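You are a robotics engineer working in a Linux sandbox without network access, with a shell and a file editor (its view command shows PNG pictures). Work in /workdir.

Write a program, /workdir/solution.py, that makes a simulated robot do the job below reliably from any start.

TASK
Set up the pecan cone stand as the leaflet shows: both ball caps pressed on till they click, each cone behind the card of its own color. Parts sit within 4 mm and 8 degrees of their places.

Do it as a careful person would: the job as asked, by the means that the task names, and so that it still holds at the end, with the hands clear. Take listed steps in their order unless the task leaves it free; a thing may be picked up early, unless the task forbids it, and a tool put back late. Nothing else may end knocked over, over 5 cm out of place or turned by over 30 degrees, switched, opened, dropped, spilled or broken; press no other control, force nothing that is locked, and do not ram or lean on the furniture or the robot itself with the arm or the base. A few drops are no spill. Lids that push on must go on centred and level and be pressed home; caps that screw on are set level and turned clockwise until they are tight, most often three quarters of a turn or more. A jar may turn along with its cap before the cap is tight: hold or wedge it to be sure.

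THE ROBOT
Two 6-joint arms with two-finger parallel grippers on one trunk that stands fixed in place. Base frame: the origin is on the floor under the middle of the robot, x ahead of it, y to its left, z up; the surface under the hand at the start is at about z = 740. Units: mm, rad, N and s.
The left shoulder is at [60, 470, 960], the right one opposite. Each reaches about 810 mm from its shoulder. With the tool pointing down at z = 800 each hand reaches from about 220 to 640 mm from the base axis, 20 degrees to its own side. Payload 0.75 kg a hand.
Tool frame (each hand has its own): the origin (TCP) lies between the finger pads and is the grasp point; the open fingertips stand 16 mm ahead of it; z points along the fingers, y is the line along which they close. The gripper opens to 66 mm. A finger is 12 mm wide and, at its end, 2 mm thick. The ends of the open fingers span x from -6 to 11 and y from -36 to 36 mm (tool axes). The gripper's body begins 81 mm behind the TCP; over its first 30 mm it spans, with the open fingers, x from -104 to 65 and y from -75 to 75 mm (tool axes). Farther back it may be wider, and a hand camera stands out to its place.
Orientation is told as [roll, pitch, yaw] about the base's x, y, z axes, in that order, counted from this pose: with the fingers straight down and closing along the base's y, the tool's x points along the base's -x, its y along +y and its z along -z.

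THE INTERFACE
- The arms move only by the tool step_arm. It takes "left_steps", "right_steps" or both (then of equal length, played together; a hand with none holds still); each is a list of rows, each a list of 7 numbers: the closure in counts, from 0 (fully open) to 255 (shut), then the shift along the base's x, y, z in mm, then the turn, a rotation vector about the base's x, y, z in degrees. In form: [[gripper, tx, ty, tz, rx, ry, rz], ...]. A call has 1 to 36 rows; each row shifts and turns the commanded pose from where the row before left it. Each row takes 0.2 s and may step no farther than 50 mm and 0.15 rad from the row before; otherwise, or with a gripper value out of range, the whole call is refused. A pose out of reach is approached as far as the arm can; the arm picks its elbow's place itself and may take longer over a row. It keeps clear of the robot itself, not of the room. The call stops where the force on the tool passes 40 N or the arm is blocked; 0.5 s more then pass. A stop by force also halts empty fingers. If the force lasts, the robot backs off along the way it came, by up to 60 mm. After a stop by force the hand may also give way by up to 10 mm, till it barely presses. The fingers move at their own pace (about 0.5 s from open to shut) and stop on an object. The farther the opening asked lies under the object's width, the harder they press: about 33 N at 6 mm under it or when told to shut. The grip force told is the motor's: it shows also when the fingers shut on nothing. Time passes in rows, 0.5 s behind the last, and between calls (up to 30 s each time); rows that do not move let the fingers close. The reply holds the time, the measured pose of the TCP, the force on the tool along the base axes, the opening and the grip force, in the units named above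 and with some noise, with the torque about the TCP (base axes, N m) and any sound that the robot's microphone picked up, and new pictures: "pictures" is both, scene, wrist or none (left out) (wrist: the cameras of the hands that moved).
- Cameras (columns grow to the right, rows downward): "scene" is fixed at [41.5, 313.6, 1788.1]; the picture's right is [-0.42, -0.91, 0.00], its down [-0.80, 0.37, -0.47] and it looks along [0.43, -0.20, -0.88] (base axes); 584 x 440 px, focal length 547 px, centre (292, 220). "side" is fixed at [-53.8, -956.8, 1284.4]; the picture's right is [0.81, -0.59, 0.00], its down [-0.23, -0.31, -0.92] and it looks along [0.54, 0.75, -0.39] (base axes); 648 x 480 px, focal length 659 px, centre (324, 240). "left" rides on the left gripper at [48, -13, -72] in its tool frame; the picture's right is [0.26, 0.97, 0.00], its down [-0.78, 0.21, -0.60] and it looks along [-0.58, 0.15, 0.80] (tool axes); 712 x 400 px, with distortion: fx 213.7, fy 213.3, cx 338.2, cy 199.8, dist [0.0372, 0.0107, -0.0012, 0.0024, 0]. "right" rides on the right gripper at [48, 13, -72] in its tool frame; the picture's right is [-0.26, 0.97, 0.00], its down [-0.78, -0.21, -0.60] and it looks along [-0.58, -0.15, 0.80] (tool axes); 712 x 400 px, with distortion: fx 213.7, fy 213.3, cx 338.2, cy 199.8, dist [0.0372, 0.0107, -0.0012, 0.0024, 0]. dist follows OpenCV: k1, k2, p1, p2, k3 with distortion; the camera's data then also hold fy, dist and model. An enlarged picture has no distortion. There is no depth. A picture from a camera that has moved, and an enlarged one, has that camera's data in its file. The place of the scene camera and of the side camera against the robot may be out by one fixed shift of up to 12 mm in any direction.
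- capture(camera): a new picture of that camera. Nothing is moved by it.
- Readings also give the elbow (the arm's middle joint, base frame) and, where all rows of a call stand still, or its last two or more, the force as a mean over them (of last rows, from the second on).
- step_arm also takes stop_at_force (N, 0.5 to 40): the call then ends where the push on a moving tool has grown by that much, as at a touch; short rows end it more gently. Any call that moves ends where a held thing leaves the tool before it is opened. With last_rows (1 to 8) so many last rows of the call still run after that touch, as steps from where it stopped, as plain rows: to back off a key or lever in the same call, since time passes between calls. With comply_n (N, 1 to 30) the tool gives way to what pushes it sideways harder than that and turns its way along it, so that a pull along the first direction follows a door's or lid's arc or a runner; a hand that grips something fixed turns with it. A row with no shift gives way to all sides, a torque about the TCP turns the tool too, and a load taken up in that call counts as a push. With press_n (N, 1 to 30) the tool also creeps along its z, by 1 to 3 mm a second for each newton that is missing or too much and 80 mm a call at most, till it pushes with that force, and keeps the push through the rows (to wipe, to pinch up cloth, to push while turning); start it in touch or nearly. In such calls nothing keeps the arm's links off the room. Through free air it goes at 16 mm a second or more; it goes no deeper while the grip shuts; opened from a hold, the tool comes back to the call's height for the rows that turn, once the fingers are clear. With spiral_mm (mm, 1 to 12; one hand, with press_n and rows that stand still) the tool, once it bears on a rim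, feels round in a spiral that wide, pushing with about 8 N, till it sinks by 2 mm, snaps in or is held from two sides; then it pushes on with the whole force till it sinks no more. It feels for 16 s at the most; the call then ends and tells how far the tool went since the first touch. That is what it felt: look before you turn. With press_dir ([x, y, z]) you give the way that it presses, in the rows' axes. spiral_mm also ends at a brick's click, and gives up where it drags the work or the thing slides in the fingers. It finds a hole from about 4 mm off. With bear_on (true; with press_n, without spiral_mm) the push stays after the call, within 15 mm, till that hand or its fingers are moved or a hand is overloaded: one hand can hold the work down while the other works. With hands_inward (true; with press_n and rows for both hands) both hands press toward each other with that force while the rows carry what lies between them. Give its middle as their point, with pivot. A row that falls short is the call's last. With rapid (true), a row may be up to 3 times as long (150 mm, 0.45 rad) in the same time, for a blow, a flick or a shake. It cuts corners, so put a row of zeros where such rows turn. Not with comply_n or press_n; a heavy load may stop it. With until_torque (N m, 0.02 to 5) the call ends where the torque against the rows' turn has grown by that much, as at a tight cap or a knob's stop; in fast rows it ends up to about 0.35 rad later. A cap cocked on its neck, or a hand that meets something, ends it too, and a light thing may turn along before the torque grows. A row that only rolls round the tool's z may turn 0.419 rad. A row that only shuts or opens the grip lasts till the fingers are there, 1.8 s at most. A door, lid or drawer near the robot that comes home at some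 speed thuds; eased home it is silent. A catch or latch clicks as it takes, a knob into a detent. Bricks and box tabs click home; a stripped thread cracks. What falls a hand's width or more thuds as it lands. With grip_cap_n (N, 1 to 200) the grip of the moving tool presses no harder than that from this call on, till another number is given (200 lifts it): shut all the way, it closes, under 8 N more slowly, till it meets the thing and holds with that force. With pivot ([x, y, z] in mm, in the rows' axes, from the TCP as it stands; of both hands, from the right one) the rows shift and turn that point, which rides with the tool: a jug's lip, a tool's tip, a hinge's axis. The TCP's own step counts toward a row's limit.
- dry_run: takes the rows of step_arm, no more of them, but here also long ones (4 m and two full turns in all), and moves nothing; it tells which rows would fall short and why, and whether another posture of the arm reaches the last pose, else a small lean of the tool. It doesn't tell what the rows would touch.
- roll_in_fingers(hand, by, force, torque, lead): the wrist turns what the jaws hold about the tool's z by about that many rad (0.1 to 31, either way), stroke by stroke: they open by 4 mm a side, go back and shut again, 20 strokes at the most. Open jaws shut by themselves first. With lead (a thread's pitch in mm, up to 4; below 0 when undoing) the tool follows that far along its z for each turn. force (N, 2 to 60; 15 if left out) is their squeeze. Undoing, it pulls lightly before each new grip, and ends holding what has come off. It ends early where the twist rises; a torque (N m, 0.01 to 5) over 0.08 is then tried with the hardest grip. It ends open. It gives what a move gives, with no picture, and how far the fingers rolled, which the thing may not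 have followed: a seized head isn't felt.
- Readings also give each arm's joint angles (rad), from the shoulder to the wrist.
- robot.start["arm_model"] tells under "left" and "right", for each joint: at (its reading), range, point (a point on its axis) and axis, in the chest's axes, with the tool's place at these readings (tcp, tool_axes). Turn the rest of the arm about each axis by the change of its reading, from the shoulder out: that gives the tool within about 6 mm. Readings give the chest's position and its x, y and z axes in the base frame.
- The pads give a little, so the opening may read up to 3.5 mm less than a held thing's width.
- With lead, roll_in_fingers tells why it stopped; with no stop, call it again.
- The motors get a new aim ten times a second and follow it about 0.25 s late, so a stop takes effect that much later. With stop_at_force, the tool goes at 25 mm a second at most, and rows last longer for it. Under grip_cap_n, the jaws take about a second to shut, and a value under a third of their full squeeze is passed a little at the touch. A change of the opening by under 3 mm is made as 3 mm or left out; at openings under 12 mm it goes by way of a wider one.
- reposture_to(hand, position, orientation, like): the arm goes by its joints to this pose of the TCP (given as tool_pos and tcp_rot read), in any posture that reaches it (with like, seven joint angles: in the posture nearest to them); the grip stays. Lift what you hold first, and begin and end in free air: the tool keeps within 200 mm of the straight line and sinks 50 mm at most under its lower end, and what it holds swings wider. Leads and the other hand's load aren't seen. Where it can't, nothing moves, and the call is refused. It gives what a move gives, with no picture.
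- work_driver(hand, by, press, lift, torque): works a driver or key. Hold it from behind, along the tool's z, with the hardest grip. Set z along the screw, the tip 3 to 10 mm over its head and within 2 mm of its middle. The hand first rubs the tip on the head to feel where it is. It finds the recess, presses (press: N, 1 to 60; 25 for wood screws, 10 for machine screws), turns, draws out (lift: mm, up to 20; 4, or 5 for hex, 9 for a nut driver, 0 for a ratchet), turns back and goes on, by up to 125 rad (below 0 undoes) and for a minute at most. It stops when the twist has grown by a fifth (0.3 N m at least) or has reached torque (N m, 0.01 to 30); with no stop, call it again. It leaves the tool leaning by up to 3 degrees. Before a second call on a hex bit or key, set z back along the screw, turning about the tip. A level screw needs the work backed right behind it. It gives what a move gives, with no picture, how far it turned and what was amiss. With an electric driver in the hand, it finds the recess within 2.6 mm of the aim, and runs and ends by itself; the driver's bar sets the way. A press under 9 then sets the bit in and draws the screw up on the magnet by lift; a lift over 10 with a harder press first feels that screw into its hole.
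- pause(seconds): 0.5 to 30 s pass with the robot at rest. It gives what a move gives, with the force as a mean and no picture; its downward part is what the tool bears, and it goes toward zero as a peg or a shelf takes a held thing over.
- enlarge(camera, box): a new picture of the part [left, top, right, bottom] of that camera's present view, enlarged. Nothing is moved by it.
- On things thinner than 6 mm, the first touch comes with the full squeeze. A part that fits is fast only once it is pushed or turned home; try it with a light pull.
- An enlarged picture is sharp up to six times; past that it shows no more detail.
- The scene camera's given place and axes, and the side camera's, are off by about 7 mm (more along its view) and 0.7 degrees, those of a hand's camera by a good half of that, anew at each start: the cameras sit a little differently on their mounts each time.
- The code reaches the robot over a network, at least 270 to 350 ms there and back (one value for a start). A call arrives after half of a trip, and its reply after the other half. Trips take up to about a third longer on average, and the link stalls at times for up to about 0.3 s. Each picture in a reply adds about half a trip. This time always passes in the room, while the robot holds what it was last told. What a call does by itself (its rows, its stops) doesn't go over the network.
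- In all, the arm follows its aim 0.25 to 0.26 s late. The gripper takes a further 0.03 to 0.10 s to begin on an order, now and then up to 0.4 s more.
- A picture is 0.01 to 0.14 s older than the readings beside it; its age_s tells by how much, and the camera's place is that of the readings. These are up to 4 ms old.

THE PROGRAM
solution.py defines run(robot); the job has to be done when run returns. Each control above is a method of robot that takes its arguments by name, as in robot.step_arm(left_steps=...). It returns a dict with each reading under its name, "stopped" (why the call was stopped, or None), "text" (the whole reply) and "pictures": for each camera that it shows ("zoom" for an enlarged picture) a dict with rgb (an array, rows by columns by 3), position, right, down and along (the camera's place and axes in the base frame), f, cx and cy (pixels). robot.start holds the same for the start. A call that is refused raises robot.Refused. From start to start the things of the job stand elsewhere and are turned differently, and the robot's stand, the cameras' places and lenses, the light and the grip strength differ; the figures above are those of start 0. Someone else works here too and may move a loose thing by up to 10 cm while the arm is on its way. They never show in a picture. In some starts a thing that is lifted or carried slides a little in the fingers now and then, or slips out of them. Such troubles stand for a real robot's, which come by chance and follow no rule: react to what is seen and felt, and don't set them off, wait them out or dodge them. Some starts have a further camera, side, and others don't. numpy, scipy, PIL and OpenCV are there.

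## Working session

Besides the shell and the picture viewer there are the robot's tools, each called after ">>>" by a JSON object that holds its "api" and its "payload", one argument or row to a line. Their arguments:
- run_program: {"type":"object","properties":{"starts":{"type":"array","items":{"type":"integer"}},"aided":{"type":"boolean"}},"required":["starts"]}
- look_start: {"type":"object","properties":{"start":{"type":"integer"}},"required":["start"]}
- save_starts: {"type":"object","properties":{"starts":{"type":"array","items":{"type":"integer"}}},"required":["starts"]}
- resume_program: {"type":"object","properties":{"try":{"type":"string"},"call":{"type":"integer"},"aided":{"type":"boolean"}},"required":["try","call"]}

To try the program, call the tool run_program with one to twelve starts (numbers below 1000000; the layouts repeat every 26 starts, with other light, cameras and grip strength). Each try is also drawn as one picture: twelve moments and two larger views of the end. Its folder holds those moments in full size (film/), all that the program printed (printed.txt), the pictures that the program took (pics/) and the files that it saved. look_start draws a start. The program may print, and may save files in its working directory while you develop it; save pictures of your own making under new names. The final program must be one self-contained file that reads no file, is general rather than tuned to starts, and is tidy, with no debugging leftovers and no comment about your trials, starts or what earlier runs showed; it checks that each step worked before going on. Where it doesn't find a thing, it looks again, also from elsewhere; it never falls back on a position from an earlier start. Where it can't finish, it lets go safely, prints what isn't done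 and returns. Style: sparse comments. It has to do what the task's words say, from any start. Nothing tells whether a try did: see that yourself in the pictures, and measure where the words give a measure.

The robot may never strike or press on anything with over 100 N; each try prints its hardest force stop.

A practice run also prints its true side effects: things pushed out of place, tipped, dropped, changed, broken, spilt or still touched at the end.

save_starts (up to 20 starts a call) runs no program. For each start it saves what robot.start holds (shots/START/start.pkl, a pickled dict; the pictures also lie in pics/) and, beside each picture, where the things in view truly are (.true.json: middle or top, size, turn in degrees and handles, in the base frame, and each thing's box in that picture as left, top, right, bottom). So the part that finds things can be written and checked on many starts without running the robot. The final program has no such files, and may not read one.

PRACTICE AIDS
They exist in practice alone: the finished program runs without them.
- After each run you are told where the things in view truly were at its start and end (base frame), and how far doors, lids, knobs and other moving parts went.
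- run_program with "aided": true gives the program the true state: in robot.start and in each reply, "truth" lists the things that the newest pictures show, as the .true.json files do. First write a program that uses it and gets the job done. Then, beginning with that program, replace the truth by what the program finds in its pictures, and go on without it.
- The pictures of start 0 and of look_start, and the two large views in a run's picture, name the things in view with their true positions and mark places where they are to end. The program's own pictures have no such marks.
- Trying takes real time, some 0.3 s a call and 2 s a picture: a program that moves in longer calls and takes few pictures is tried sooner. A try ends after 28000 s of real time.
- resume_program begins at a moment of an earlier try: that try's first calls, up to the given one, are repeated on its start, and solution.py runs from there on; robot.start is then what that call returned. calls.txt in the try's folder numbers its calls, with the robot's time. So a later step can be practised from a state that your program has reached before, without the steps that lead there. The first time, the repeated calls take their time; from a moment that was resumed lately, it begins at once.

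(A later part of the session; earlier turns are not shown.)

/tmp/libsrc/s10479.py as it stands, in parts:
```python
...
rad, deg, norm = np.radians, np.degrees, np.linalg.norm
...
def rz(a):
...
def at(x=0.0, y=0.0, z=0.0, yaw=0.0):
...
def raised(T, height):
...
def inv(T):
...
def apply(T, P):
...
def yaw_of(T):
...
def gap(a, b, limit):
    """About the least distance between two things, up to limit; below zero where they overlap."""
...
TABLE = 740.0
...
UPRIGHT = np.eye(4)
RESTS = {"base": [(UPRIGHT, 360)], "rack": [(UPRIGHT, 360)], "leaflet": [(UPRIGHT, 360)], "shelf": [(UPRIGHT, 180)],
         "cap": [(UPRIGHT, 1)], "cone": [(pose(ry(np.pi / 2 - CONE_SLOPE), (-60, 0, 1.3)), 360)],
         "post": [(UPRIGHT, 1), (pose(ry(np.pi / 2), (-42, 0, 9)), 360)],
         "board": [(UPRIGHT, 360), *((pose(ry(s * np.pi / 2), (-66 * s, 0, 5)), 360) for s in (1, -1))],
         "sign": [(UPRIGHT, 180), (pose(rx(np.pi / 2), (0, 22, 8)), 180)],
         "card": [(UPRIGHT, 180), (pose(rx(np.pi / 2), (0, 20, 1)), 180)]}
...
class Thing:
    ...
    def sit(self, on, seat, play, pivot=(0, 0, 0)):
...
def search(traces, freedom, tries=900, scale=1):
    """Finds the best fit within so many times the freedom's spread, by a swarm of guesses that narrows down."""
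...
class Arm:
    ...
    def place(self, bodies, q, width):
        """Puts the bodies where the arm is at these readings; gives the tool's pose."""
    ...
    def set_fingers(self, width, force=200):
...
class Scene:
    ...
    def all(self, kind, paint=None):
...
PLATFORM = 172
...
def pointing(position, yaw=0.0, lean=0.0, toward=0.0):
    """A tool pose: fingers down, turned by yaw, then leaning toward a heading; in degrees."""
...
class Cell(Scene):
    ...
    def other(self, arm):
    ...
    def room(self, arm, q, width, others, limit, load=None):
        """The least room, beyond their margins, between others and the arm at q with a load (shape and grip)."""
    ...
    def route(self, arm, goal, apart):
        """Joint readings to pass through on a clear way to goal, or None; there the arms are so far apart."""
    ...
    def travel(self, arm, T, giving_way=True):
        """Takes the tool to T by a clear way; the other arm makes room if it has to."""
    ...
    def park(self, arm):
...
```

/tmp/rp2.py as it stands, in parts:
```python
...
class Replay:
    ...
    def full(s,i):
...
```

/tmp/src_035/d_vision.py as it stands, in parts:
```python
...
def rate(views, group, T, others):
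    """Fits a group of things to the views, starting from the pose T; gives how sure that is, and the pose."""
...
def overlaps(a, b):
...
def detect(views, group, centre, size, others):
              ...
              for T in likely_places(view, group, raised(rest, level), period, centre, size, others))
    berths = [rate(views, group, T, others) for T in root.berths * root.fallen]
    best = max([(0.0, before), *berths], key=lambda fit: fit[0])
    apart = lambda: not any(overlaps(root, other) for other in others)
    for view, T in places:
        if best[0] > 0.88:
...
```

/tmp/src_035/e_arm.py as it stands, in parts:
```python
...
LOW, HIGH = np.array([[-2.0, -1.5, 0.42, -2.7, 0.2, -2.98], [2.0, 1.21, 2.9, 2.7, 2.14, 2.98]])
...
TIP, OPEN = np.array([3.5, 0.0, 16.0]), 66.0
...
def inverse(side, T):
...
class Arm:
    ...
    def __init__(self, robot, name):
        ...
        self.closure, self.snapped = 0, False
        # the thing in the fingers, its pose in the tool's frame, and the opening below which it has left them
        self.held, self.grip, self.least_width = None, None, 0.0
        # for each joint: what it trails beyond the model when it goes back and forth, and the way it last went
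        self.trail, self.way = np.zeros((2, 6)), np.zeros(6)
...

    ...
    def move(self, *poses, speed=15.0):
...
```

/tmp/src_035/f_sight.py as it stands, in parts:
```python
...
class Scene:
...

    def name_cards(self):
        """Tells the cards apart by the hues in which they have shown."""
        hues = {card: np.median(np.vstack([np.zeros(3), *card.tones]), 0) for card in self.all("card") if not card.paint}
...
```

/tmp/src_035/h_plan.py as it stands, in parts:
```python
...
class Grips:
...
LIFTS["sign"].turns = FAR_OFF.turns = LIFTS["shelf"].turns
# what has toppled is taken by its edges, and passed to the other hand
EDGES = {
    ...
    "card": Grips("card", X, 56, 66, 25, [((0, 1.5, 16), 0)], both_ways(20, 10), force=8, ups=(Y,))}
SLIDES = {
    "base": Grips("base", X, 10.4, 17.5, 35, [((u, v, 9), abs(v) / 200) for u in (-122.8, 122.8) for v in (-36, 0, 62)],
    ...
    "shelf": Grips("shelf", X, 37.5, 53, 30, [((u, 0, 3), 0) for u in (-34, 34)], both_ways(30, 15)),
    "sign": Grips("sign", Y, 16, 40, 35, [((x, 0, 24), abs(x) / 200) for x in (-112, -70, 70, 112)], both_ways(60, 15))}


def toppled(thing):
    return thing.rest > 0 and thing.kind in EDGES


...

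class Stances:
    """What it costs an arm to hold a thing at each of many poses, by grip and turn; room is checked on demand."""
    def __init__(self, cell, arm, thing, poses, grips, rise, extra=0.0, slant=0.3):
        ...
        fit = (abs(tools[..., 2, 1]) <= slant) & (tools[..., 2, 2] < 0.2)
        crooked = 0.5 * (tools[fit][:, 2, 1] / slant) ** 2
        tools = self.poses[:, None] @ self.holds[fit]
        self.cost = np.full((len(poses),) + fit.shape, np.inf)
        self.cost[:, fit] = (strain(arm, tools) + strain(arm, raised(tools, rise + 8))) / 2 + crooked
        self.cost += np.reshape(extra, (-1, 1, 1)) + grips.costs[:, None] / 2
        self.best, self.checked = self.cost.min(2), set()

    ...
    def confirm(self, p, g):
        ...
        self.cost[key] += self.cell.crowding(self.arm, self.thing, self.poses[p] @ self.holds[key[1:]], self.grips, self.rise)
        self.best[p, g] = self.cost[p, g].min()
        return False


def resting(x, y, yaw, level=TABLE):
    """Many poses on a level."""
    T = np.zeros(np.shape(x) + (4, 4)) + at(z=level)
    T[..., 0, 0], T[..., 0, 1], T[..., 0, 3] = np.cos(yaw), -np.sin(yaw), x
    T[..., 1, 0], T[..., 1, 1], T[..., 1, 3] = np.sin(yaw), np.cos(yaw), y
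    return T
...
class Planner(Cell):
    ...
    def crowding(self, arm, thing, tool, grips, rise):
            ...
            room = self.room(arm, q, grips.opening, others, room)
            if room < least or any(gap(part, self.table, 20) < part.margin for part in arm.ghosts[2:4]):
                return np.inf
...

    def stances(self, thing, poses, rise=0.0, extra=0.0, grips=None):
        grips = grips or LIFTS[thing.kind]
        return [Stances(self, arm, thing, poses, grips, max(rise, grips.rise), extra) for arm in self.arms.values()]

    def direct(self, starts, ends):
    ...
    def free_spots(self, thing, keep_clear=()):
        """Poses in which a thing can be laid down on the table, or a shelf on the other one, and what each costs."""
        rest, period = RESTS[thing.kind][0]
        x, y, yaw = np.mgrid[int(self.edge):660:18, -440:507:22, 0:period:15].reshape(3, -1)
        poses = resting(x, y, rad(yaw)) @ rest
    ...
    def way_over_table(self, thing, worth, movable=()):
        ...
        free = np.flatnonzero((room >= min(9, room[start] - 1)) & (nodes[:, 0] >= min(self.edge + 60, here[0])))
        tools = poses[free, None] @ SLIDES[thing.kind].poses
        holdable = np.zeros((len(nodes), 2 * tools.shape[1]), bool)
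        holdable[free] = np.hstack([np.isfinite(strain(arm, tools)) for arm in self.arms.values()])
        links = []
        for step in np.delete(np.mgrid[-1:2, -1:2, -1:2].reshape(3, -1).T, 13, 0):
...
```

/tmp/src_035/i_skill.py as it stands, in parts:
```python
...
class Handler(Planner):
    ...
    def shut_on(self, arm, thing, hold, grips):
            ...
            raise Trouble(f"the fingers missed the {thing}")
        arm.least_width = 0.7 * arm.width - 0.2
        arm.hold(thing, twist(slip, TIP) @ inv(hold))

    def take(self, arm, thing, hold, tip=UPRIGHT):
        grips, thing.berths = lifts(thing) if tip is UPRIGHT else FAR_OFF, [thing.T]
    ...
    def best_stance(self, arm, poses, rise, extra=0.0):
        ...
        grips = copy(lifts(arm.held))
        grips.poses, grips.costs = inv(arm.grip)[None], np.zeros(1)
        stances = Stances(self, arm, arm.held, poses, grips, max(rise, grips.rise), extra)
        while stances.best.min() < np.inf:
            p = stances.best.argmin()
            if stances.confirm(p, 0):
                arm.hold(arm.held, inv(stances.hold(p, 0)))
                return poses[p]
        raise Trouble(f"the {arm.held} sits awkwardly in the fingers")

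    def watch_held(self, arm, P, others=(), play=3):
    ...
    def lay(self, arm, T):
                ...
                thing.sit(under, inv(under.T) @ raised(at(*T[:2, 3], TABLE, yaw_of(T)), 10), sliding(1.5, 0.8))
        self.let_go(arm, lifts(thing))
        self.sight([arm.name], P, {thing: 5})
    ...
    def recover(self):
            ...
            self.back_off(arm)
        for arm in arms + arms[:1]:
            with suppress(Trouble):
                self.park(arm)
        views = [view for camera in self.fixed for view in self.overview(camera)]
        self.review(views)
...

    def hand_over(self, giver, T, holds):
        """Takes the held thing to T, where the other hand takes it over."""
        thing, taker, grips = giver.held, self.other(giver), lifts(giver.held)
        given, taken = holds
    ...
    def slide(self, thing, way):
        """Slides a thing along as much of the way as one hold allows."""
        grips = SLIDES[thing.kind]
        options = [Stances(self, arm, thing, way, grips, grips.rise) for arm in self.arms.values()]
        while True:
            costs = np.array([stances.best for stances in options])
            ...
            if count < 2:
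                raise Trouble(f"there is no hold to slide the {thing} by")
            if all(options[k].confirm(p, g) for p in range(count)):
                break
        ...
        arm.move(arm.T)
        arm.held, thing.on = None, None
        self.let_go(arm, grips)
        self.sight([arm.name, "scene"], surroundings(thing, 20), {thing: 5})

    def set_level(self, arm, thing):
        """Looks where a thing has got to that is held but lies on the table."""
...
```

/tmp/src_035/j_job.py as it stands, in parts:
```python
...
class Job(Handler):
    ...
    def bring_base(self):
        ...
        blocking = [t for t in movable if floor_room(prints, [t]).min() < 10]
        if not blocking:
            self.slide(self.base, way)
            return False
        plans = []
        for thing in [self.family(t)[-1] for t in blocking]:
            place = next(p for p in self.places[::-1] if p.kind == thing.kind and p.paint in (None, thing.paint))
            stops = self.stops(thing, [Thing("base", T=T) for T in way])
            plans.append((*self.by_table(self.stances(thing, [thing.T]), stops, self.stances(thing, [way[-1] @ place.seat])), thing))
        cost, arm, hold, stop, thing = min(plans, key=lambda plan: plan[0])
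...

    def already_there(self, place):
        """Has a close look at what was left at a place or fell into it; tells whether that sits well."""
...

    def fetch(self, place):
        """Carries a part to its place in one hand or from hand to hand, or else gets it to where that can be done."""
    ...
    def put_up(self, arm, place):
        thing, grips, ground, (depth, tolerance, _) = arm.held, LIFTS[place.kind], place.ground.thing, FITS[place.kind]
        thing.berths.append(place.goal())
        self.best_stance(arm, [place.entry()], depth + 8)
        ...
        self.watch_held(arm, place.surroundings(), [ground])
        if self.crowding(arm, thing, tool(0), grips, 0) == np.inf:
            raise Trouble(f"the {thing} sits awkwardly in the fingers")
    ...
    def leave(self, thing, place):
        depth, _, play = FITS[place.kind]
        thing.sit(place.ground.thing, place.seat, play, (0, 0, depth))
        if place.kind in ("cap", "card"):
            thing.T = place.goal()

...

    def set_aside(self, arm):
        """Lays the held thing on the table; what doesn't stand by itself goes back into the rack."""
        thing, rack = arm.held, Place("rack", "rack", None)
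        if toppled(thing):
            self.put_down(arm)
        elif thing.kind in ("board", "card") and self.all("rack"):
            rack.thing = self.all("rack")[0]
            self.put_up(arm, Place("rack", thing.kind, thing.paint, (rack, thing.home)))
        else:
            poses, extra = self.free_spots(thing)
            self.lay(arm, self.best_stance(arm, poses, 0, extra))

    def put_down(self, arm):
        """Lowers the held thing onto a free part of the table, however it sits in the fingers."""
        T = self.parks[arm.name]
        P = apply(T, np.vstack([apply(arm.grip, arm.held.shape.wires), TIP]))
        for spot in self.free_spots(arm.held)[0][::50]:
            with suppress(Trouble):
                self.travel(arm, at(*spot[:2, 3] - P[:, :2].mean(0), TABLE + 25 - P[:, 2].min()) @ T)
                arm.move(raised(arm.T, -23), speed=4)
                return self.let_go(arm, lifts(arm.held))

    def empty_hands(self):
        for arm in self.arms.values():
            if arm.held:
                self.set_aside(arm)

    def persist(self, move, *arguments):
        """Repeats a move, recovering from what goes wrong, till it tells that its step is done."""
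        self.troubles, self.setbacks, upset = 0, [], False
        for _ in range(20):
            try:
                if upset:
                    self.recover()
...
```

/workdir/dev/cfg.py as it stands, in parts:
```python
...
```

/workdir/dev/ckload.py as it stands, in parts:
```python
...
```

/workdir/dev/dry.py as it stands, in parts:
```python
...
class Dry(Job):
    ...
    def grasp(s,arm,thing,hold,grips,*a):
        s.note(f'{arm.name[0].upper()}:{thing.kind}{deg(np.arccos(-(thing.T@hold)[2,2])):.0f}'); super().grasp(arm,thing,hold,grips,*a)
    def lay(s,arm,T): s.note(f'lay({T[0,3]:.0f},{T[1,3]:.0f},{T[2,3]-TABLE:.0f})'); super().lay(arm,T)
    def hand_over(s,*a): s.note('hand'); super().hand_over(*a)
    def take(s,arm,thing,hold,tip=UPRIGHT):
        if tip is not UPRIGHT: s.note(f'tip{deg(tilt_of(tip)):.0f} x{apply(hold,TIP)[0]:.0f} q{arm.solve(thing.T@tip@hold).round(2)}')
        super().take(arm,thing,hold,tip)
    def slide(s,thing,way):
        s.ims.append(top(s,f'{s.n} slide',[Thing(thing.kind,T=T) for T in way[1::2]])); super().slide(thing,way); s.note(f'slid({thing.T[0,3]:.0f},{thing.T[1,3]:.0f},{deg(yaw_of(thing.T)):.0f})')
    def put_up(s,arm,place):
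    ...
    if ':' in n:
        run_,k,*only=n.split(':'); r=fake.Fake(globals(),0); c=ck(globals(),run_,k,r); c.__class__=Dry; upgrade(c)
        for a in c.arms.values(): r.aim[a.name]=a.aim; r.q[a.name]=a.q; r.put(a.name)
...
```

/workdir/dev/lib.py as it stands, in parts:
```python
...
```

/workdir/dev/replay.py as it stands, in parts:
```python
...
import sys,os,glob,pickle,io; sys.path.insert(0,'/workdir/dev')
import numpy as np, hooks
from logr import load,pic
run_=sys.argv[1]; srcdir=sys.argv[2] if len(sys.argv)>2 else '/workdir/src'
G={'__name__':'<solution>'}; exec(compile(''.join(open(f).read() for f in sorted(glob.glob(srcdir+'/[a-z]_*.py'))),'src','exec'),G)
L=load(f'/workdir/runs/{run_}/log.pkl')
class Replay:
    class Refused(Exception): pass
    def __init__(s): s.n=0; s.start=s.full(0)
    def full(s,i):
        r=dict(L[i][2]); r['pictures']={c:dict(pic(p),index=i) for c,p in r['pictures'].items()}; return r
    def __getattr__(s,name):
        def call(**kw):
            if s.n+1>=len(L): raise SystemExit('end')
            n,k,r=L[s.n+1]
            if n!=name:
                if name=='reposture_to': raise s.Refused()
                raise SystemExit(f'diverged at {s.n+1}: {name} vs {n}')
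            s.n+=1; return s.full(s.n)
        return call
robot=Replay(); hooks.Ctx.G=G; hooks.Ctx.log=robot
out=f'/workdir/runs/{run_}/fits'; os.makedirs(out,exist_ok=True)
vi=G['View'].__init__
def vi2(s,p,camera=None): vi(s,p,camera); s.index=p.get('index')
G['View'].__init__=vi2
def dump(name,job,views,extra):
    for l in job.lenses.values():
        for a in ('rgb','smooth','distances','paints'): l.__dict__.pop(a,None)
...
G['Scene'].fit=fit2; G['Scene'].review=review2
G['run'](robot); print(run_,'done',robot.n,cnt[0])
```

View /workdir/runs/035_start86/looks/036.jpg

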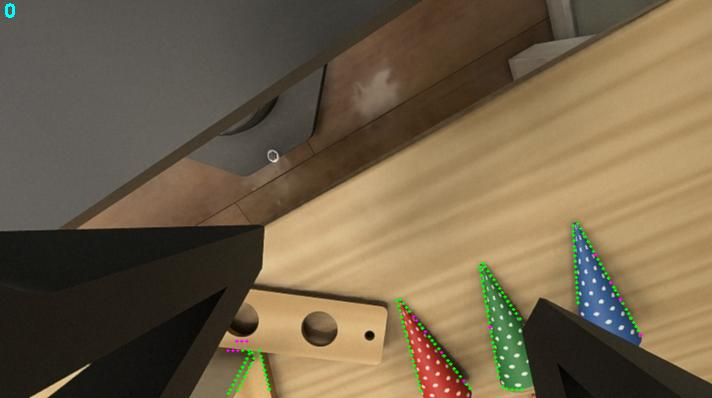

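```bash
cd /workdir; grep -v "descend\|set_fingers\|move miss" runs/035_start80/dev.txt | sed -n '/TEST DROP/,$p' | cut -c1-170 | head -24; echo; grep -v "descend\|set_fingers\|move miss" runs/035_start88/dev.txt | sed -n '/TEST DROP/,$p' | cut -c1-150 | head -14;  grep -c TROUBLE runs/035_start88/dev.txt; ls runs/035_start88/ck runs/035_start80/ck | tr '\n' ' '
```

```text
[157] TEST DROP board from [ 490. -111.  784.]
[159] TROUBLE the board slipped out (test)
[159] recover ...
[173] review []
[176] look13 right0.84  rb[-0.  -0.3  0.2]0.06 0.9s
[176] recover lost []
[176] holds False right end board off [ 91.  -97.5 -44.5] tilt 76.9
[176] grasp right board at [ 464. -231.  746.] lean 20
[180] look14 right0.83 board 0.91 d[0.2 0.1 0. ] [0.  0.  0.1] rb[ 0.2 -0.2  0.2]0.12 0.2s
[182] review []
[187] put_up right right end board
[192] look15 right0.94,scene0.92,side0.84 board 0.93 d[0.8 1.4 0.5] [ 0.4 -0.3 -0.1] | base 0.88 d[ 0.1 -0.2  0. ] [ 0. -0.  0.] rb[0.  0.9 0.3]0.09 0.7s
[196] look16 right0.93,scene0.93,side0.82 board 0.90 d[-0.3 -0.1  0. ] [-0.3  0.3 -0.1] | base 0.85 d[ 0.1 -0.1  0. ] [-0.  0. -0.] rb[-0.2  0.7  0.3]0.23 0.7s
[202] push (4, 4, 4, 0, 0) at [511.8 -35.9 827.6] F [2.1, 0.9, 2.1] w 9.3 
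[205] look17 right0.91,scene0.92,side0.82 board 0.91 d[0.6 1.2 0.3] [ 0.7 -0.4  0.1] | base 0.82 d[-0.8 -0.6  0. ] [-0.   0.  -0.2] rb[-0.4  0.7  0.8]0.28 0.8s
[205] holds True right end board off [-0.9  1.3  0.2] tilt 0.9
[210] look18 right0.92,scene0.90,side0.83 board 0.92 d[-0.7 -1.8 -0.2] [-0.6  0.4 -0. ] rb[-0.1  0.3  0.8]0.20 0.7s
[210] holds True right end board off [-0.3  0.1 -0.1] tilt 0.2
[210] CHECKPOINT right end board wall 581s
[210] holds False left end board off [315.6 -96.3 -44.1] tilt 76.9
[210] TROUBLE the board can't be got to its place
[210] recover ...
[222] review []
[222] recover lost []

[161] TEST DROP board from [519. -23. 790.]
[163] TROUBLE the board slipped out (test)
[163] recover ...
[178] review []
[181] look14 right0.77  rb[ 0.4 -0.2  0.5]0.10 0.8s
[184] look15 right0.75  rb[ 0.4 -0.1  0.3]0.10 0.9s
[184] recover lost []
[184] holds False right end board off [ -7.2 -33.2 -50.3] tilt 90.0
[184] grasp right board at [ 478. -199.  746.] lean 30
[188] look16 right0.79 board 0.90 d[0.  0.1 0. ] [ 0.   0.  -0.2] rb[ 0.  -0.  -0.2]0.11 0.3s
[190] review []
[195] put_up right right end board
[201] look17 right0.87,scene0.89,side0.83 board 0.88 d[ 0.5 -1.4  1.9] [-1.  -0.6  0.3] | base 0.85 d[-0.2 -0.2  0. ] [ 0. -0.  0.] rb[-0.7  0.6  0.8]
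[205] look18 right0.86,scene0.88,side0.83 board 0.87 d[-0.8 -0.8 -0.2] [-1.   1.   0.4] | base 0.84 d[-0.1  0.1  0. ] [-0.  0. -0.] rb[-0.3  0.4  0.6]
13
runs/035_start80/ck: 115.npy 115.pkl 144.npy 144.pkl 210.npy 210.pkl 60.npy 60.pkl 83.npy 83.pkl  runs/035_start88/ck: 115.npy 115.pkl 142.npy 142.pkl 60.npy 60.pkl 91.npy 91.pkl 991.npy 991.pkl 
```

```bash
cd /workdir; export OMP_NUM_THREADS=1; cat > dev/replay_fix.py <<'E'
E
rm dev/replay_fix.py
python3 - <<'E'
import re
s=open('dev/replay.py').read()
s=s.replace("G['run'](robot); print","""import re as _re
_m=_re.search(r'TEST DROP',open(f'/workdir/runs/{run_}/dev.txt').read())
if _m:
    cfg={}; exec(open(sys.argv[3] if len(sys.argv)>3 else '/workdir/dev/cfg.py').read(),cfg); import drops; drops.install(G,cfg,int(run_.split('start')[1]),lambda *a:None)
G['run'](robot); print""")
open('dev/replay.py','w').write(s)
open('dev/drops.py','w').write('''import numpy as np
def install(G,cfg,start,say):
    Job,Trouble,norm,SWEEP=G['Job'],G['Trouble'],G['norm'],G['SWEEP']
    drops=dict(cfg.get('DROPS',{}).get(start,{})); ONLY=cfg.get('ONLY',())
    if isinstance(ONLY,dict): ONLY=ONLY.get(start,())
    def drop(arm):
        say('TEST DROP',arm.held,'from',arm.held.T[:3,3].round(0)); thing,arm.held=arm.held,None
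        arm.set_fingers(min(arm.width+14,66)); arm.set_fingers(0); arm.held=thing; arm.least_width=np.inf
        raise Trouble(f'the {thing} slipped out (test)')
    put_up=Job.put_up
    def put_up2(self,arm,place):
        share=drops.pop(place.name,None)
        if share is None: return put_up(self,arm,place)
        if share==0: drop(arm)
        def sweep(route,speed=38.0):
            del arm.sweep
            d=np.r_[0,np.cumsum(norm(np.diff(route,axis=0)*SWEEP,axis=1))]; k=np.searchsorted(d,share*d[-1]*.999)
            q=route[k-1]+(route[k]-route[k-1])*(share*d[-1]-d[k-1])/(d[k]-d[k-1]); arm.sweep(list(route[:k])+[q]); drop(arm)
        arm.sweep=sweep
        return put_up(self,arm,place)
    Job.put_up=put_up2
    if ONLY:
        fill=Job.fill
        Job.fill=lambda s,p: fill(s,p) if any(w in p.name for w in ONLY) else True
        Job.inspect=lambda s: True
''')
open('dev/t6.py','w').write('''import hooks,drops,os,traceback,resource,re as _re
from hooks import say
_run=run
def run(robot):
    cfg={}; exec(open('/workdir/dev/cfg.py').read(),cfg)
    start=int(_re.search(r'start(\\d+)',os.getcwd()).group(1))
    open('cfg.py','w').write(open('/workdir/dev/cfg.py').read())
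    if start in cfg.get('NO_SIDE',()): robot.start['pictures'].pop('side',None)
    robot=hooks.install(globals(),robot); hooks.trace(globals())
    for name in ('survey','bring_base','fill','inspect','recover'):
        def wrapped(self,*a,f=getattr(Job,name),name=name):
            r=f(self,*a); hooks.checkpoint(self,a[0].name if a else name); return r
        setattr(Job,name,wrapped)
    drops.install(globals(),cfg,start,say)
    try: _run(robot)
    except Exception: say(traceback.format_exc()); print('CRASH',traceback.format_exc()[-200:])
    say('END rss',resource.getrusage(resource.RUSAGE_SELF).ru_maxrss//1024)
''')
E
cp dev/cfg.py /tmp/cfg_035.py
(timeout 570 python3 dev/replay.py 035_start86 /tmp/src_035 /tmp/cfg_035.py > /tmp/r86.txt 2>&1 & timeout 570 python3 dev/replay.py 035_start80 /tmp/src_035 /tmp/cfg_035.py > /tmp/r80.txt 2>&1; wait; tail -n2 /tmp/r86.txt /tmp/r80.txt | cut -c1-150; ls runs/035_start86/fits | tail -3;  ls runs/035_start80/fits | tail -3)
```

```text
==> /tmp/r86.txt <==
not done: back shelf, left ball cap, right ball cap, blue back cone, green back cone, red back cone, left sign post, right sign post, sign, blue front
035_start86 done 394 36

==> /tmp/r80.txt <==
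not done: left end board, front shelf, back shelf, left ball cap, right ball cap, blue back cone, green back cone, red back cone, left sign post, righ
035_start80 done 287 18
r0374.pkl
r0383.pkl
r0392.pkl
r0267.pkl
r0276.pkl
r0285.pkl
```

```bash
cd /workdir; export OMP_NUM_THREADS=1; cat > /tmp/p2.py <<'E'
import sys,glob,os; sys.path.insert(0,'/workdir/dev')
from lib import *; from ckload import ck
for d in sorted(glob.glob('runs/03[245]_*')):
    run=os.path.basename(d); ns=sorted(int(os.path.basename(f)[:-4]) for f in glob.glob(d+'/ck/*.pkl'))
    if not ns: continue
    try: j=ck(globals(),run,ns[-1])
    except Exception as e: print(run,'ERR',e); continue
    cards=[t for t in j.things+[t for g in j.lost for t in g] if t.kind=='card']
    if not all(c.paint for c in cards): continue
    print(run,*[f"{c.paint[0]} n{len(np.vstack([np.zeros(3),*c.tones]))} {np.median(np.vstack([np.zeros(3),*c.tones]),0)[1:]}" for c in sorted(cards,key=lambda c:c.paint)])
E
python3 /tmp/p2.py
```

```text
032_start54 b n282 [ 0.27 -0.12] g n138 [-0.04 -0.63] r n48 [ 0.9  -0.35]
032_start58 b n500 [ 0.25 -0.1 ] g n399 [ 0.14 -0.66] r n551 [ 0.81 -0.48]
032_start65 b n31 [ 0.19 -0.03] g n256 [ 0.12 -0.72] r n220 [ 0.92 -0.54]
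032_start66 b n777 [0.09 0.17] g n908 [-0.04 -0.69] r n739 [ 1.05 -0.45]
032_start67 b n302 [0.08 0.2 ] g n484 [ 0.13 -0.65] r n387 [ 1.11 -0.46]
032_start69 b n218 [0.15 0.14] g n463 [ 0.16 -0.68] r n428 [ 0.86 -0.53]
034_start70 b n344 [ 0.22 -0.07] g n185 [ 0.14 -0.66] r n233 [ 0.79 -0.53]
034_start71 b n182 [ 0.31 -0.28] g n248 [ 0.13 -0.73] r n168 [ 0.76 -0.59]
034_start72 b n460 [ 0.22 -0.06] g n361 [ 0.17 -0.73] r n381 [ 0.89 -0.56]
034_start73 b n196 [ 0.22 -0.08] g n182 [ 0.12 -0.72] r n206 [ 0.76 -0.53]
034_start74 b n194 [ 0.23 -0.06] g n191 [ 0.1  -0.75] r n292 [ 0.8  -0.53]
034_start87 b n233 [ 0.28 -0.21] g n379 [ 0.19 -0.66] r n348 [ 0.75 -0.51]
034_start94 b n212 [ 0.17 -0.11] g n243 [-0.01 -0.67] r n289 [ 0.92 -0.47]
035_start91 b n1 [0. 0.] g n1 [0. 0.] r n1 [0. 0.]
```

```bash
cd /workdir; export OMP_NUM_THREADS=1; cat dev/ed.py; cat > /tmp/e1.py <<'E'
import sys; sys.path.insert(0,'/workdir/dev')
from ed import *
# ---- vision: a berth that another part has taken doesn't count
sub('d_vision.py','''    berths = [rate(views, group, T, others) for T in root.berths * root.fallen]
    best = max([(0.0, before), *berths], key=lambda fit: fit[0])
    apart = lambda: not any(overlaps(root, other) for other in others)
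''','''    best, apart = (0.0, before), lambda: not any(overlaps(root, other) for other in others)
    for berth in root.berths * root.fallen:
        sure, T = rate(views, group, berth, others)
        if sure > best[0] and all(norm(other.middle - root.middle) > 8 for other in others if other.kind == root.kind):
            best = sure, T
''')
# ---- arm: remembers the kind of hold
sub('e_arm.py','''        # the thing in the fingers, its pose in the tool's frame, and the opening below which it has left them
        self.held, self.grip, self.least_width = None, None, 0.0
''','''        # the thing in the fingers, its pose in the tool's frame, the kind of hold, and the opening below which it is lost
        self.held, self.grip, self.grips, self.least_width = None, None, None, 0.0
''')
# ---- plan
cut('h_plan.py','# what has toppled is taken by its edges','SLIDES = {','''# what has toppled is taken by its edges or its pegs
EDGES = {
    "board": [Grips("board", Y, 58, 66, 35, [((0, 35, 95), 0)], both_ways(45, 15), past=2.5, ups=(X, -X)),
              Grips("board", Y, 8, 24, 35, [((0, -36, 97), 1), ((0, 36, 125), 1.5)], both_ways(45, 15), past=2.5, ups=(X, -X))],
    "sign": [Grips("sign", Z, 44, 60, 35, [((x, 0, 22), abs(x) / 60) for x in (-50, 0, 50)], both_ways(45, 15), past=3, ups=(Y,))],
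    "card": [Grips("card", X, 56, 66, 25, [((0, 1.5, 16), 0)], both_ways(20, 10), force=8, ups=(Y,))]}
''')
cut('h_plan.py','def toppled(thing):','class Stances:','''# further holds, good enough to get a thing out from among others
SPARE = {"shelf": [SLIDES["shelf"], Grips("shelf", Y, 54, 66, 30, [((x, 0, 2.5), abs(x) / 50) for x in both_ways(100, 25)],
                                          both_ways(60, 15))]}


def toppled(thing):
    return thing.rest > 0 and thing.kind in EDGES


def lifts(thing):
    return EDGES[thing.kind] if toppled(thing) else [LIFTS[thing.kind]]


def strain(arm, poses, holds):
    """How near to their limits each hold on a thing at each pose brings the joints; infinite beyond them."""
    strains = []
    for some in np.array_split(poses, len(poses) // 300 + 1):
        q = inverse(arm.side, some[:, None] @ holds) - arm.errors[:6]
        spare = np.minimum(q - LOW, HIGH - q)
        strains.append(np.where(spare.min(-1) > 0.04, 6 * (np.maximum(0.4 - spare, 0) ** 2).sum(-1), np.inf))
    return np.vstack(strains)


''')
sub('h_plan.py','''both_ways(60, 15))}


# further holds''','''both_ways(60, 15))}
# further holds''')
sub('h_plan.py','''        crooked = 0.5 * (tools[fit][:, 2, 1] / slant) ** 2
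        tools = self.poses[:, None] @ self.holds[fit]
        self.cost = np.full((len(poses),) + fit.shape, np.inf)
        self.cost[:, fit] = (strain(arm, tools) + strain(arm, raised(tools, rise + 8))) / 2 + crooked
''','''        self.cost = np.full((len(poses),) + fit.shape, np.inf)
        self.cost[:, fit] = sum(strain(arm, raised(self.poses, height), self.holds[fit]) for height in (0, rise + 8)) / 2
        self.cost += 0.5 * (tools[..., 2, 1] / slant) ** 2
''')
sub('h_plan.py','''any(gap(part, self.table, 20) < part.margin for part in arm.ghosts[2:4]):''','''any(gap(part, self.table, 20) < spare for part, spare in zip(arm.ghosts, (-2, -2, 4, 12))):''')
sub('h_plan.py','''    def stances(self, thing, poses, rise=0.0, extra=0.0, grips=None):
        grips = grips or LIFTS[thing.kind]
        return [Stances(self, arm, thing, poses, grips, max(rise, grips.rise), extra) for arm in self.arms.values()]
''','''    def stances(self, thing, poses, grips=None, rise=0.0, extra=0.0, slant=0.3):
        grips = grips or LIFTS[thing.kind]
        return [Stances(self, arm, thing, poses, grips, max(rise, grips.rise), extra, slant) for arm in self.arms.values()]
''')
sub('h_plan.py','''        rest, period = RESTS[thing.kind][0]
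        x, y, yaw = np.mgrid[int''','''        rest, period = RESTS[thing.kind][thing.rest * toppled(thing)]
        x, y, yaw = np.mgrid[int''')
sub('h_plan.py','''        tools = poses[free, None] @ SLIDES[thing.kind].poses
        holdable = np.zeros((len(nodes), 2 * tools.shape[1]), bool)
        holdable[free] = np.hstack([np.isfinite(strain(arm, tools)) for arm in self.arms.values()])
''','''        holds = SLIDES[thing.kind].poses
        holdable = np.zeros((len(nodes), 2 * len(holds)), bool)
        holdable[free] = np.hstack([np.isfinite(strain(arm, poses[free], holds)) for arm in self.arms.values()])
''')
# ---- skills
sub('i_skill.py','''        arm.least_width = 0.7 * arm.width - 0.2
''','''        arm.grips, arm.least_width = grips, 0.7 * arm.width - 0.2
''')
cut('i_skill.py','    def take(self','        grips.poses, grips.costs','''    def take(self, arm, thing, hold, grips, tip=UPRIGHT):
        thing.berths = [thing.T]
        self.grasp(arm, thing, tip @ hold, grips)
        arm.hold(thing, arm.grip @ tip)
        arm.move(raised(arm.T, 13), speed=4)
        arm.move(raised(arm.T, grips.rise - 10), speed=10)

    def let_go(self, arm):
        arm.held = None
        arm.set_fingers(arm.grips.opening)
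        arm.move(raised(arm.T, arm.grips.rise), speed=10)

    def shift(self, thing, grips, plan):
        """Takes a thing to the stop that a plan gives, if there is one; tells whether there was."""
        cost, arm, hold, stop = plan
        if cost < np.inf:
            self.take(arm, thing, hold, grips)
            self.lay(arm, stop)
        return cost < np.inf

    def best_stance(self, arm, poses, rise, extra=0.0):
        """Of these poses for the held thing and of the turns that leave it looking the same, takes the handiest."""
        grips = copy(arm.grips)
''')
sub('i_skill.py','self.let_go(arm, lifts(thing))','self.let_go(arm)')
sub('i_skill.py','''        for arm in arms + arms[:1]:
            with suppress(Trouble):
                self.park(arm)
''','''        for arm in 2 * arms:
            with suppress(Trouble):
                if arm.has_dropped:
                    self.back_off(arm)
                self.park(arm)
''')
sub('i_skill.py','self.other(giver), lifts(giver.held)','self.other(giver), giver.grips')
sub('i_skill.py','''        """Slides a thing along as much of the way as one hold allows."""
        grips = SLIDES[thing.kind]
        options = [Stances(self, arm, thing, way, grips, grips.rise) for arm in self.arms.values()]
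''','''        """Slides a thing along as much of the way as one hold allows; tells whether there is one."""
        grips = SLIDES[thing.kind]
        options = self.stances(thing, way, grips)
''')
sub('i_skill.py','''                raise Trouble(f"there is no hold to slide the {thing} by")
''','''                return False
''')
sub('i_skill.py','''        arm.held, thing.on = None, None
        self.let_go(arm, grips)
        self.sight([arm.name, "scene"], surroundings(thing, 20), {thing: 5})
''','''        thing.on = None
        self.let_go(arm)
        self.sight([arm.name, "scene"], surroundings(thing, 20), {thing: 5})
        return True
''')
# ---- job
sub('j_job.py','''        if not blocking:
            self.slide(self.base, way)
            return False
''','''        if not blocking:
            if not self.slide(self.base, way):
                raise Trouble("there is no hold to slide the base by")
            return False
''')
cut('j_job.py','            plans.append((*self.by_table(','    def already_there','''            plans.append((self.by_table(self.stances(thing, [thing.T]), stops, self.stances(thing, [way[-1] @ place.seat])), thing))
        plan, thing = min(plans, key=lambda some: some[0][0])
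        if not self.shift(thing, LIFTS[thing.kind], plan) and not any(self.make_handy(t, None) for _, t in plans):
            raise Trouble(f"the {thing} can't be got out of the way of the base")
        return False

    def fill(self, place):
        """Does the next move that gets a part to its place; tells whether it is there."""
        if self.base not in self.things:
            raise Trouble("the stand isn't to be found")
        holders = lambda: [arm for arm in self.arms.values() if arm.held]
        if len(holders()) != 1 or self.troubles % 2 == 0:
            self.empty_hands()
            if place.kind == "card":
                self.name_cards()
            if self.already_there(place):
                return True
            parts = self.parts_for(place)
            astray = [t for t in parts if t.fallen or toppled(t)]
            free = all(gap(t, Thing(place.kind, T=place.goal()), 1) > 0 for t in astray)
            if not (self.fetch(astray, place) or free and self.fetch([t for t in parts if t not in astray], place)):
                raise Trouble(f"no part can be got to the place of the {place.name}")
        return any(self.put_up(arm, place) for arm in holders())

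    def name_cards(self):
        """Tells the cards apart by the hues in which they show; one that has hardly shown is looked at first."""
        cards = [card for card in self.all("card") if not card.paint]
        for card, turn, arm in product(cards, (-90, 90), self.arms.values()):
            if sum(map(len, card.tones)) < 120:
                heading = deg(yaw_of(card.T)) + turn
                with suppress(Trouble):
                    self.travel(arm, pointing(card.middle + rz(rad(heading)) @ [-90, 0, 130], heading))
                    self.look([arm.name], surroundings(card, 60), {card: 2})
        hues = {card: np.median(np.vstack([np.zeros(3), *card.tones]), 0) for card in cards}
        for paint, tint in (("red", Y), ("blue", Z), ("green", -Y - Z))[:len(hues)]:
            card = max(hues, key=lambda card: hues[card] @ tint)
            card.paint = paint
            del hues[card]

''')
cut('j_job.py','    def fetch(self','        thing.berths.append','''    def ends(self, thing, place, grips=None):
        return self.stances(thing, [place.entry()], grips, FITS[place.kind][0] + 8)

    def fetch(self, parts, place):
        """Gets one of the parts into a hand that can put it in its place, or a step nearer to that; tells whether it could."""
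        plans = [(*self.direct(self.stances(t, [t.T], grips), self.ends(t, place, grips)), t, grips)
                 for t in parts for grips in lifts(t)]
        if any(plan[0] < np.inf for plan in plans):
            _, arm, hold, _, thing, grips = min(plans, key=lambda plan: plan[0])
            self.take(arm, thing, hold, grips)
            return True
        ways = self.pass_on, self.turn_round, self.clear_away, self.reach_for, self.make_handy
        return any(way(thing, place) for way in ways[::1 if self.troubles < 4 else -1] for thing in parts)

    def pass_on(self, thing, place):
        """Takes a thing up and hands it to the other arm."""
        return any(self.relay(thing, self.stances(thing, [thing.T], grips), self.ends(thing, place)) for grips in lifts(thing))

    def turn_round(self, thing, place):
        """Lays a thing down where it can be taken with a hold that suits its place."""
        if toppled(thing) or thing.kind == "card":
            return False
        plan = self.by_table(self.stances(thing, [thing.T]), self.stops(thing), self.ends(thing, place))
        return self.shift(thing, LIFTS[thing.kind], plan)

    def clear_away(self, thing, place):
        """Lays a thing that has fallen awkwardly flat on a free part of the table, within reach of the arm that needs it."""
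        if not (thing.fallen or toppled(thing)):
            return False
        poses, extra = self.free_spots(thing)
        ends = self.ends(thing, place)[::-1 if toppled(thing) else 1]
        onward = np.min([some.best.min(1) + end.least() for some, end in zip(self.stances(thing, poses, lifts(thing)[0]), ends)], 0)
        return any(self.shift(thing, grips, self.direct(self.stances(thing, [thing.T], grips, slant=0.8),
                                                        self.stances(thing, poses, grips, extra=extra + onward)))
                   for grips in lifts(thing) + SPARE.get(thing.kind, []))

    def reach_for(self, thing, place):
        """Tips a far sign into the fingers of one arm and hands it to the other."""
        if thing.kind != "sign" or toppled(thing):
            return False
        options = [(self.stances(thing, [thing.T @ tip], FAR_OFF, slant=0.9), tip) for tip in TIPS]
        options.sort(key=lambda option: min(some.best.min() for some in option[0]))
        ends = self.ends(thing, place)
        return any(self.relay(thing, starts, ends, tip) for starts, tip in options)

    def make_handy(self, thing, _):
        """Slides a thing that lies too far off or too close to the robot to be lifted."""
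        def worth(poses):
            costs = np.min([some.best.min(1) for some in self.stances(thing, poses)], 0)
            return np.where(footprint(thing, poses)[..., 0].min(1) > PLATFORM + 65, 3 * costs, np.inf)

        if thing.kind not in SLIDES or thing.on is not None or thing.fallen or toppled(thing):
            return False
        way = self.way_over_table(thing, worth)
        return way is not None and self.slide(thing, way)

    def put_up(self, arm, place):
        thing, ground, (depth, tolerance, _) = arm.held, place.ground.thing, FITS[place.kind]
''')
sub('j_job.py','self.crowding(arm, thing, tool(0), grips, 0)','self.crowding(arm, thing, tool(0), arm.grips, 0)')
sub('j_job.py','self.let_go(arm, grips)','self.let_go(arm)')
sub('j_job.py','''        thing.sit(place.ground.thing, place.seat, play, (0, 0, depth))
''','''        thing.sit(place.ground.thing, place.seat, play, (0, 0, depth))
        thing.rest = 0
''')
cut('j_job.py','    def set_aside','    def persist','''    def set_aside(self, arm):
        """Lays the held thing on the table; what doesn't stand by itself goes back into the rack."""
        thing, rack = arm.held, Place("rack", "rack", None)
        if thing.kind in ("board", "card") and not toppled(thing) and self.all("rack"):
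            rack.thing = self.all("rack")[0]
            self.put_up(arm, Place("rack", thing.kind, thing.paint, (rack, thing.home)))
        else:
            poses, extra = self.free_spots(thing)
            self.lay(arm, self.best_stance(arm, poses, 0, extra))

    def put_down(self, arm):
        """Lowers the held thing onto a free part of the table, however it sits in the fingers."""
        thing, T = arm.held, self.parks[arm.name]
        P = apply(T, np.vstack([apply(arm.grip, thing.shape.wires), TIP]))
        for spot in self.free_spots(thing)[0][::50]:
            with suppress(Trouble):
                if arm.held and not arm.has_dropped:
                    self.travel(arm, at(*spot[:2, 3] - P[:, :2].mean(0), TABLE + 25 - P[:, 2].min()) @ T)
                    arm.move(raised(arm.T, -23), speed=4)
                    self.lose(thing)
                    self.let_go(arm)

    def empty_hands(self):
        for arm in [arm for arm in self.arms.values() if arm.held]:
            try:
                self.set_aside(arm)
            except Trouble:
                self.back_off(arm)
                if arm.held:
                    self.put_down(arm)
                raise

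''')
sub('i_skill.py','''    def hand_over(self, giver, T, holds):''','''    def relay(self, thing, starts, ends, tip=UPRIGHT):
        """Takes a thing up and hands it to the other arm, if that gets it to its end; tells whether it does."""
        cost, arm, hold, meeting, holds = self.by_hand(thing, starts, ends)
        if cost < np.inf:
            self.take(arm, thing, hold, starts[0].grips, tip)
            self.hand_over(arm, meeting, holds)
        return cost < np.inf

    def hand_over(self, giver, T, holds):''')
sub('h_plan.py','''        self.best[p, g] = self.cost[p, g].min()
        return False
''','''        self.best[p, g] = self.cost[p, g].min()
        return False

    def least(self):
        """The cost of the best stance that has room."""
        while self.best.min() < np.inf and not self.confirm(*np.unravel_index(self.best.argmin(), self.best.shape)):
            pass
        return self.best.min()
''')
sub('i_skill.py','''        while stances.best.min() < np.inf:
            p = stances.best.argmin()
            if stances.confirm(p, 0):
                arm.hold(arm.held, inv(stances.hold(p, 0)))
                return poses[p]
        raise Trouble(f"the {arm.held} sits awkwardly in the fingers")
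''','''        if stances.least() == np.inf:
            raise Trouble(f"the {arm.held} sits awkwardly in the fingers")
        p = stances.best.argmin()
        arm.hold(arm.held, inv(stances.hold(p, 0)))
        return poses[p]
''')
s=open('/workdir/src/f_sight.py').read(); i=s.index('\n    def name_cards'); open('/workdir/src/f_sight.py','w').write(s[:i])
E
python3 /tmp/e1.py; grep -n "stances(" src/*.py | cut -c1-170; grep -n "grips" src/j_job.py | cut -c1-140
```

```text
def sub(f,a,b,n=1):
    p=f if f.startswith('/') else '/workdir/src/'+f; s=open(p).read(); assert s.count(a)>=1,(f,a)
    if n==1: assert s.count(a)==1,(f,a,s.count(a))
    open(p,'w').write(s.replace(a,b))
def cut(f,a,b,new):
    """replaces from the text a up to (not including) the text b"""
    p=f if f.startswith('/') else '/workdir/src/'+f; s=open(p).read(); assert s.count(a)==1,(f,a,s.count(a)); i=s.index(a); j=s.index(b,i+1) if b else len(s)
    open(p,'w').write(s[:i]+new+s[j:])
src/d_vision.py:14:def edge_distances(img):
src/d_vision.py:75:    def distances(self):
src/d_vision.py:79:        return np.vstack([edge_distances(self.smooth), [(2 * np.minimum(rim, 128) - 1).astype(np.uint8)]])
src/h_plan.py:168:    def stances(self, thing, poses, grips=None, rise=0.0, extra=0.0, slant=0.3):
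src/h_plan.py:242:        return self.stances(thing, poses, extra=extra)
src/i_skill.py:175:        options = self.stances(thing, way, grips)
src/j_job.py:116:            plans.append((self.by_table(self.stances(thing, [thing.T]), stops, self.stances(thing, [way[-1] @ place.seat])), thing))
src/j_job.py:161:            stances = self.stances(thing, [place.entry()])
src/j_job.py:171:        return self.stances(thing, [place.entry()], grips, FITS[place.kind][0] + 8)
src/j_job.py:175:        plans = [(*self.direct(self.stances(t, [t.T], grips), self.ends(t, place, grips)), t, grips)
src/j_job.py:186:        return any(self.relay(thing, self.stances(thing, [thing.T], grips), self.ends(thing, place)) for grips in lifts(thing))
src/j_job.py:192:        plan = self.by_table(self.stances(thing, [thing.T]), self.stops(thing), self.ends(thing, place))
src/j_job.py:201:        onward = np.min([some.best.min(1) + end.least() for some, end in zip(self.stances(thing, poses, lifts(thing)[0]), ends)], 0)
src/j_job.py:202:        return any(self.shift(thing, grips, self.direct(self.stances(thing, [thing.T], grips, slant=0.8),
src/j_job.py:203:                                                        self.stances(thing, poses, grips, extra=extra + onward)))
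src/j_job.py:210:        options = [(self.stances(thing, [thing.T @ tip], FAR_OFF, slant=0.9), tip) for tip in TIPS]
src/j_job.py:218:            costs = np.min([some.best.min(1) for some in self.stances(thing, poses)], 0)
89:                arm, grips, ok = near if place.kind in ("board", "card") else self.other(near), LIFTS[place.kind], costs < 9
90:                costs[ok] += Stances(self, arm, None, poses[ok] @ place.seat, grips, grips.rise).best.min(1)
170:    def ends(self, thing, place, grips=None):
171:        return self.stances(thing, [place.entry()], grips, FITS[place.kind][0] + 8)
175:        plans = [(*self.direct(self.stances(t, [t.T], grips), self.ends(t, place, grips)), t, grips)
176:                 for t in parts for grips in lifts(t)]
178:            _, arm, hold, _, thing, grips = min(plans, key=lambda plan: plan[0])
179:            self.take(arm, thing, hold, grips)
186:        return any(self.relay(thing, self.stances(thing, [thing.T], grips), self.ends(thing, place)) for grips in lifts(thing))
202:        return any(self.shift(thing, grips, self.direct(self.stances(thing, [thing.T], grips, slant=0.8),
203:                                                        self.stances(thing, poses, grips, extra=extra + onward)))
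204:                   for grips in lifts(thing) + SPARE.get(thing.kind, []))
233:        if self.crowding(arm, thing, tool(0), arm.grips, 0) == np.inf:
```

```bash
cd /workdir; export OMP_NUM_THREADS=1; cat > /tmp/e2.py <<'E'
import sys; sys.path.insert(0,'/workdir/dev')
from ed import *
f='/workdir/dev/dry.py'
sub(f,'''    def take(s,arm,thing,hold,tip=UPRIGHT):''','''    def take(s,arm,thing,hold,grips,tip=UPRIGHT):''')
sub(f,'super().take(arm,thing,hold,tip)','super().take(arm,thing,hold,grips,tip)')
sub(f,"super().slide(thing,way); s.note(f'slid({thing.T[0,3]:.0f},{thing.T[1,3]:.0f},{deg(yaw_of(thing.T)):.0f})')","r=super().slide(thing,way); s.note(f'slid({thing.T[0,3]:.0f},{thing.T[1,3]:.0f},{deg(yaw_of(thing.T)):.0f})'); return r")
sub(f,"{thing.kind}{deg(np.arccos(-(thing.T@hold)[2,2])):.0f}'","{thing.kind}{deg(np.arccos(-(thing.T@hold)[2,2])):.0f}'+(f'w{grips.width}' if grips is not LIFTS.get(thing.kind) else '')")
sub(f,"c=ck(globals(),run_,k,r); c.__class__=Dry; upgrade(c)","""c=state(globals(),run_,k)[0] if k[0] in 'rf' else ck(globals(),run_,k,r); c.__class__=Dry; upgrade(c); c.robot=r
        for a in c.arms.values(): a.robot=r; a.__dict__.setdefault('grips',None)""")
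sub(f,"from ckload import ck","from ckload import ck\nfrom fb import state")
E
python3 /tmp/e2.py; python3 dev/dry.py 035_start86:r0392:shelf 035_start80:r0285:board 035_start88:991:board 035_start91:197:card 2>&1 | cut -c1-300
```

```text
035_start86:r0392:shelf ok 6s calls 36 rows 298 pics 22
   L:shelf35 lay(276,330,0) L:shelf10 >10
035_start80:r0285:board ok 3s calls 31 rows 278 pics 17
   R:board15w8 hand >20
from left [ 0.87  0.8   1.24 -0.56  0.86  1.14] [499.  77. 820.] [('board', array([519.,  31., 811.]), np.float64(-4.9))]
to left [0.77 0.9  0.96 0.45 1.96 0.61] [319. 107. 875.] [('base', array([409.,  37., 748.]), np.float64(14.9))]
no clear way for the left arm; looking again
035_start88:991:board STUCK 29s calls 14 rows 108 pics 3
   L:board31w58
no part can be got to the place of the green card; looking again
035_start91:197:card STUCK 0s calls 2 rows 0 pics 0
   
```

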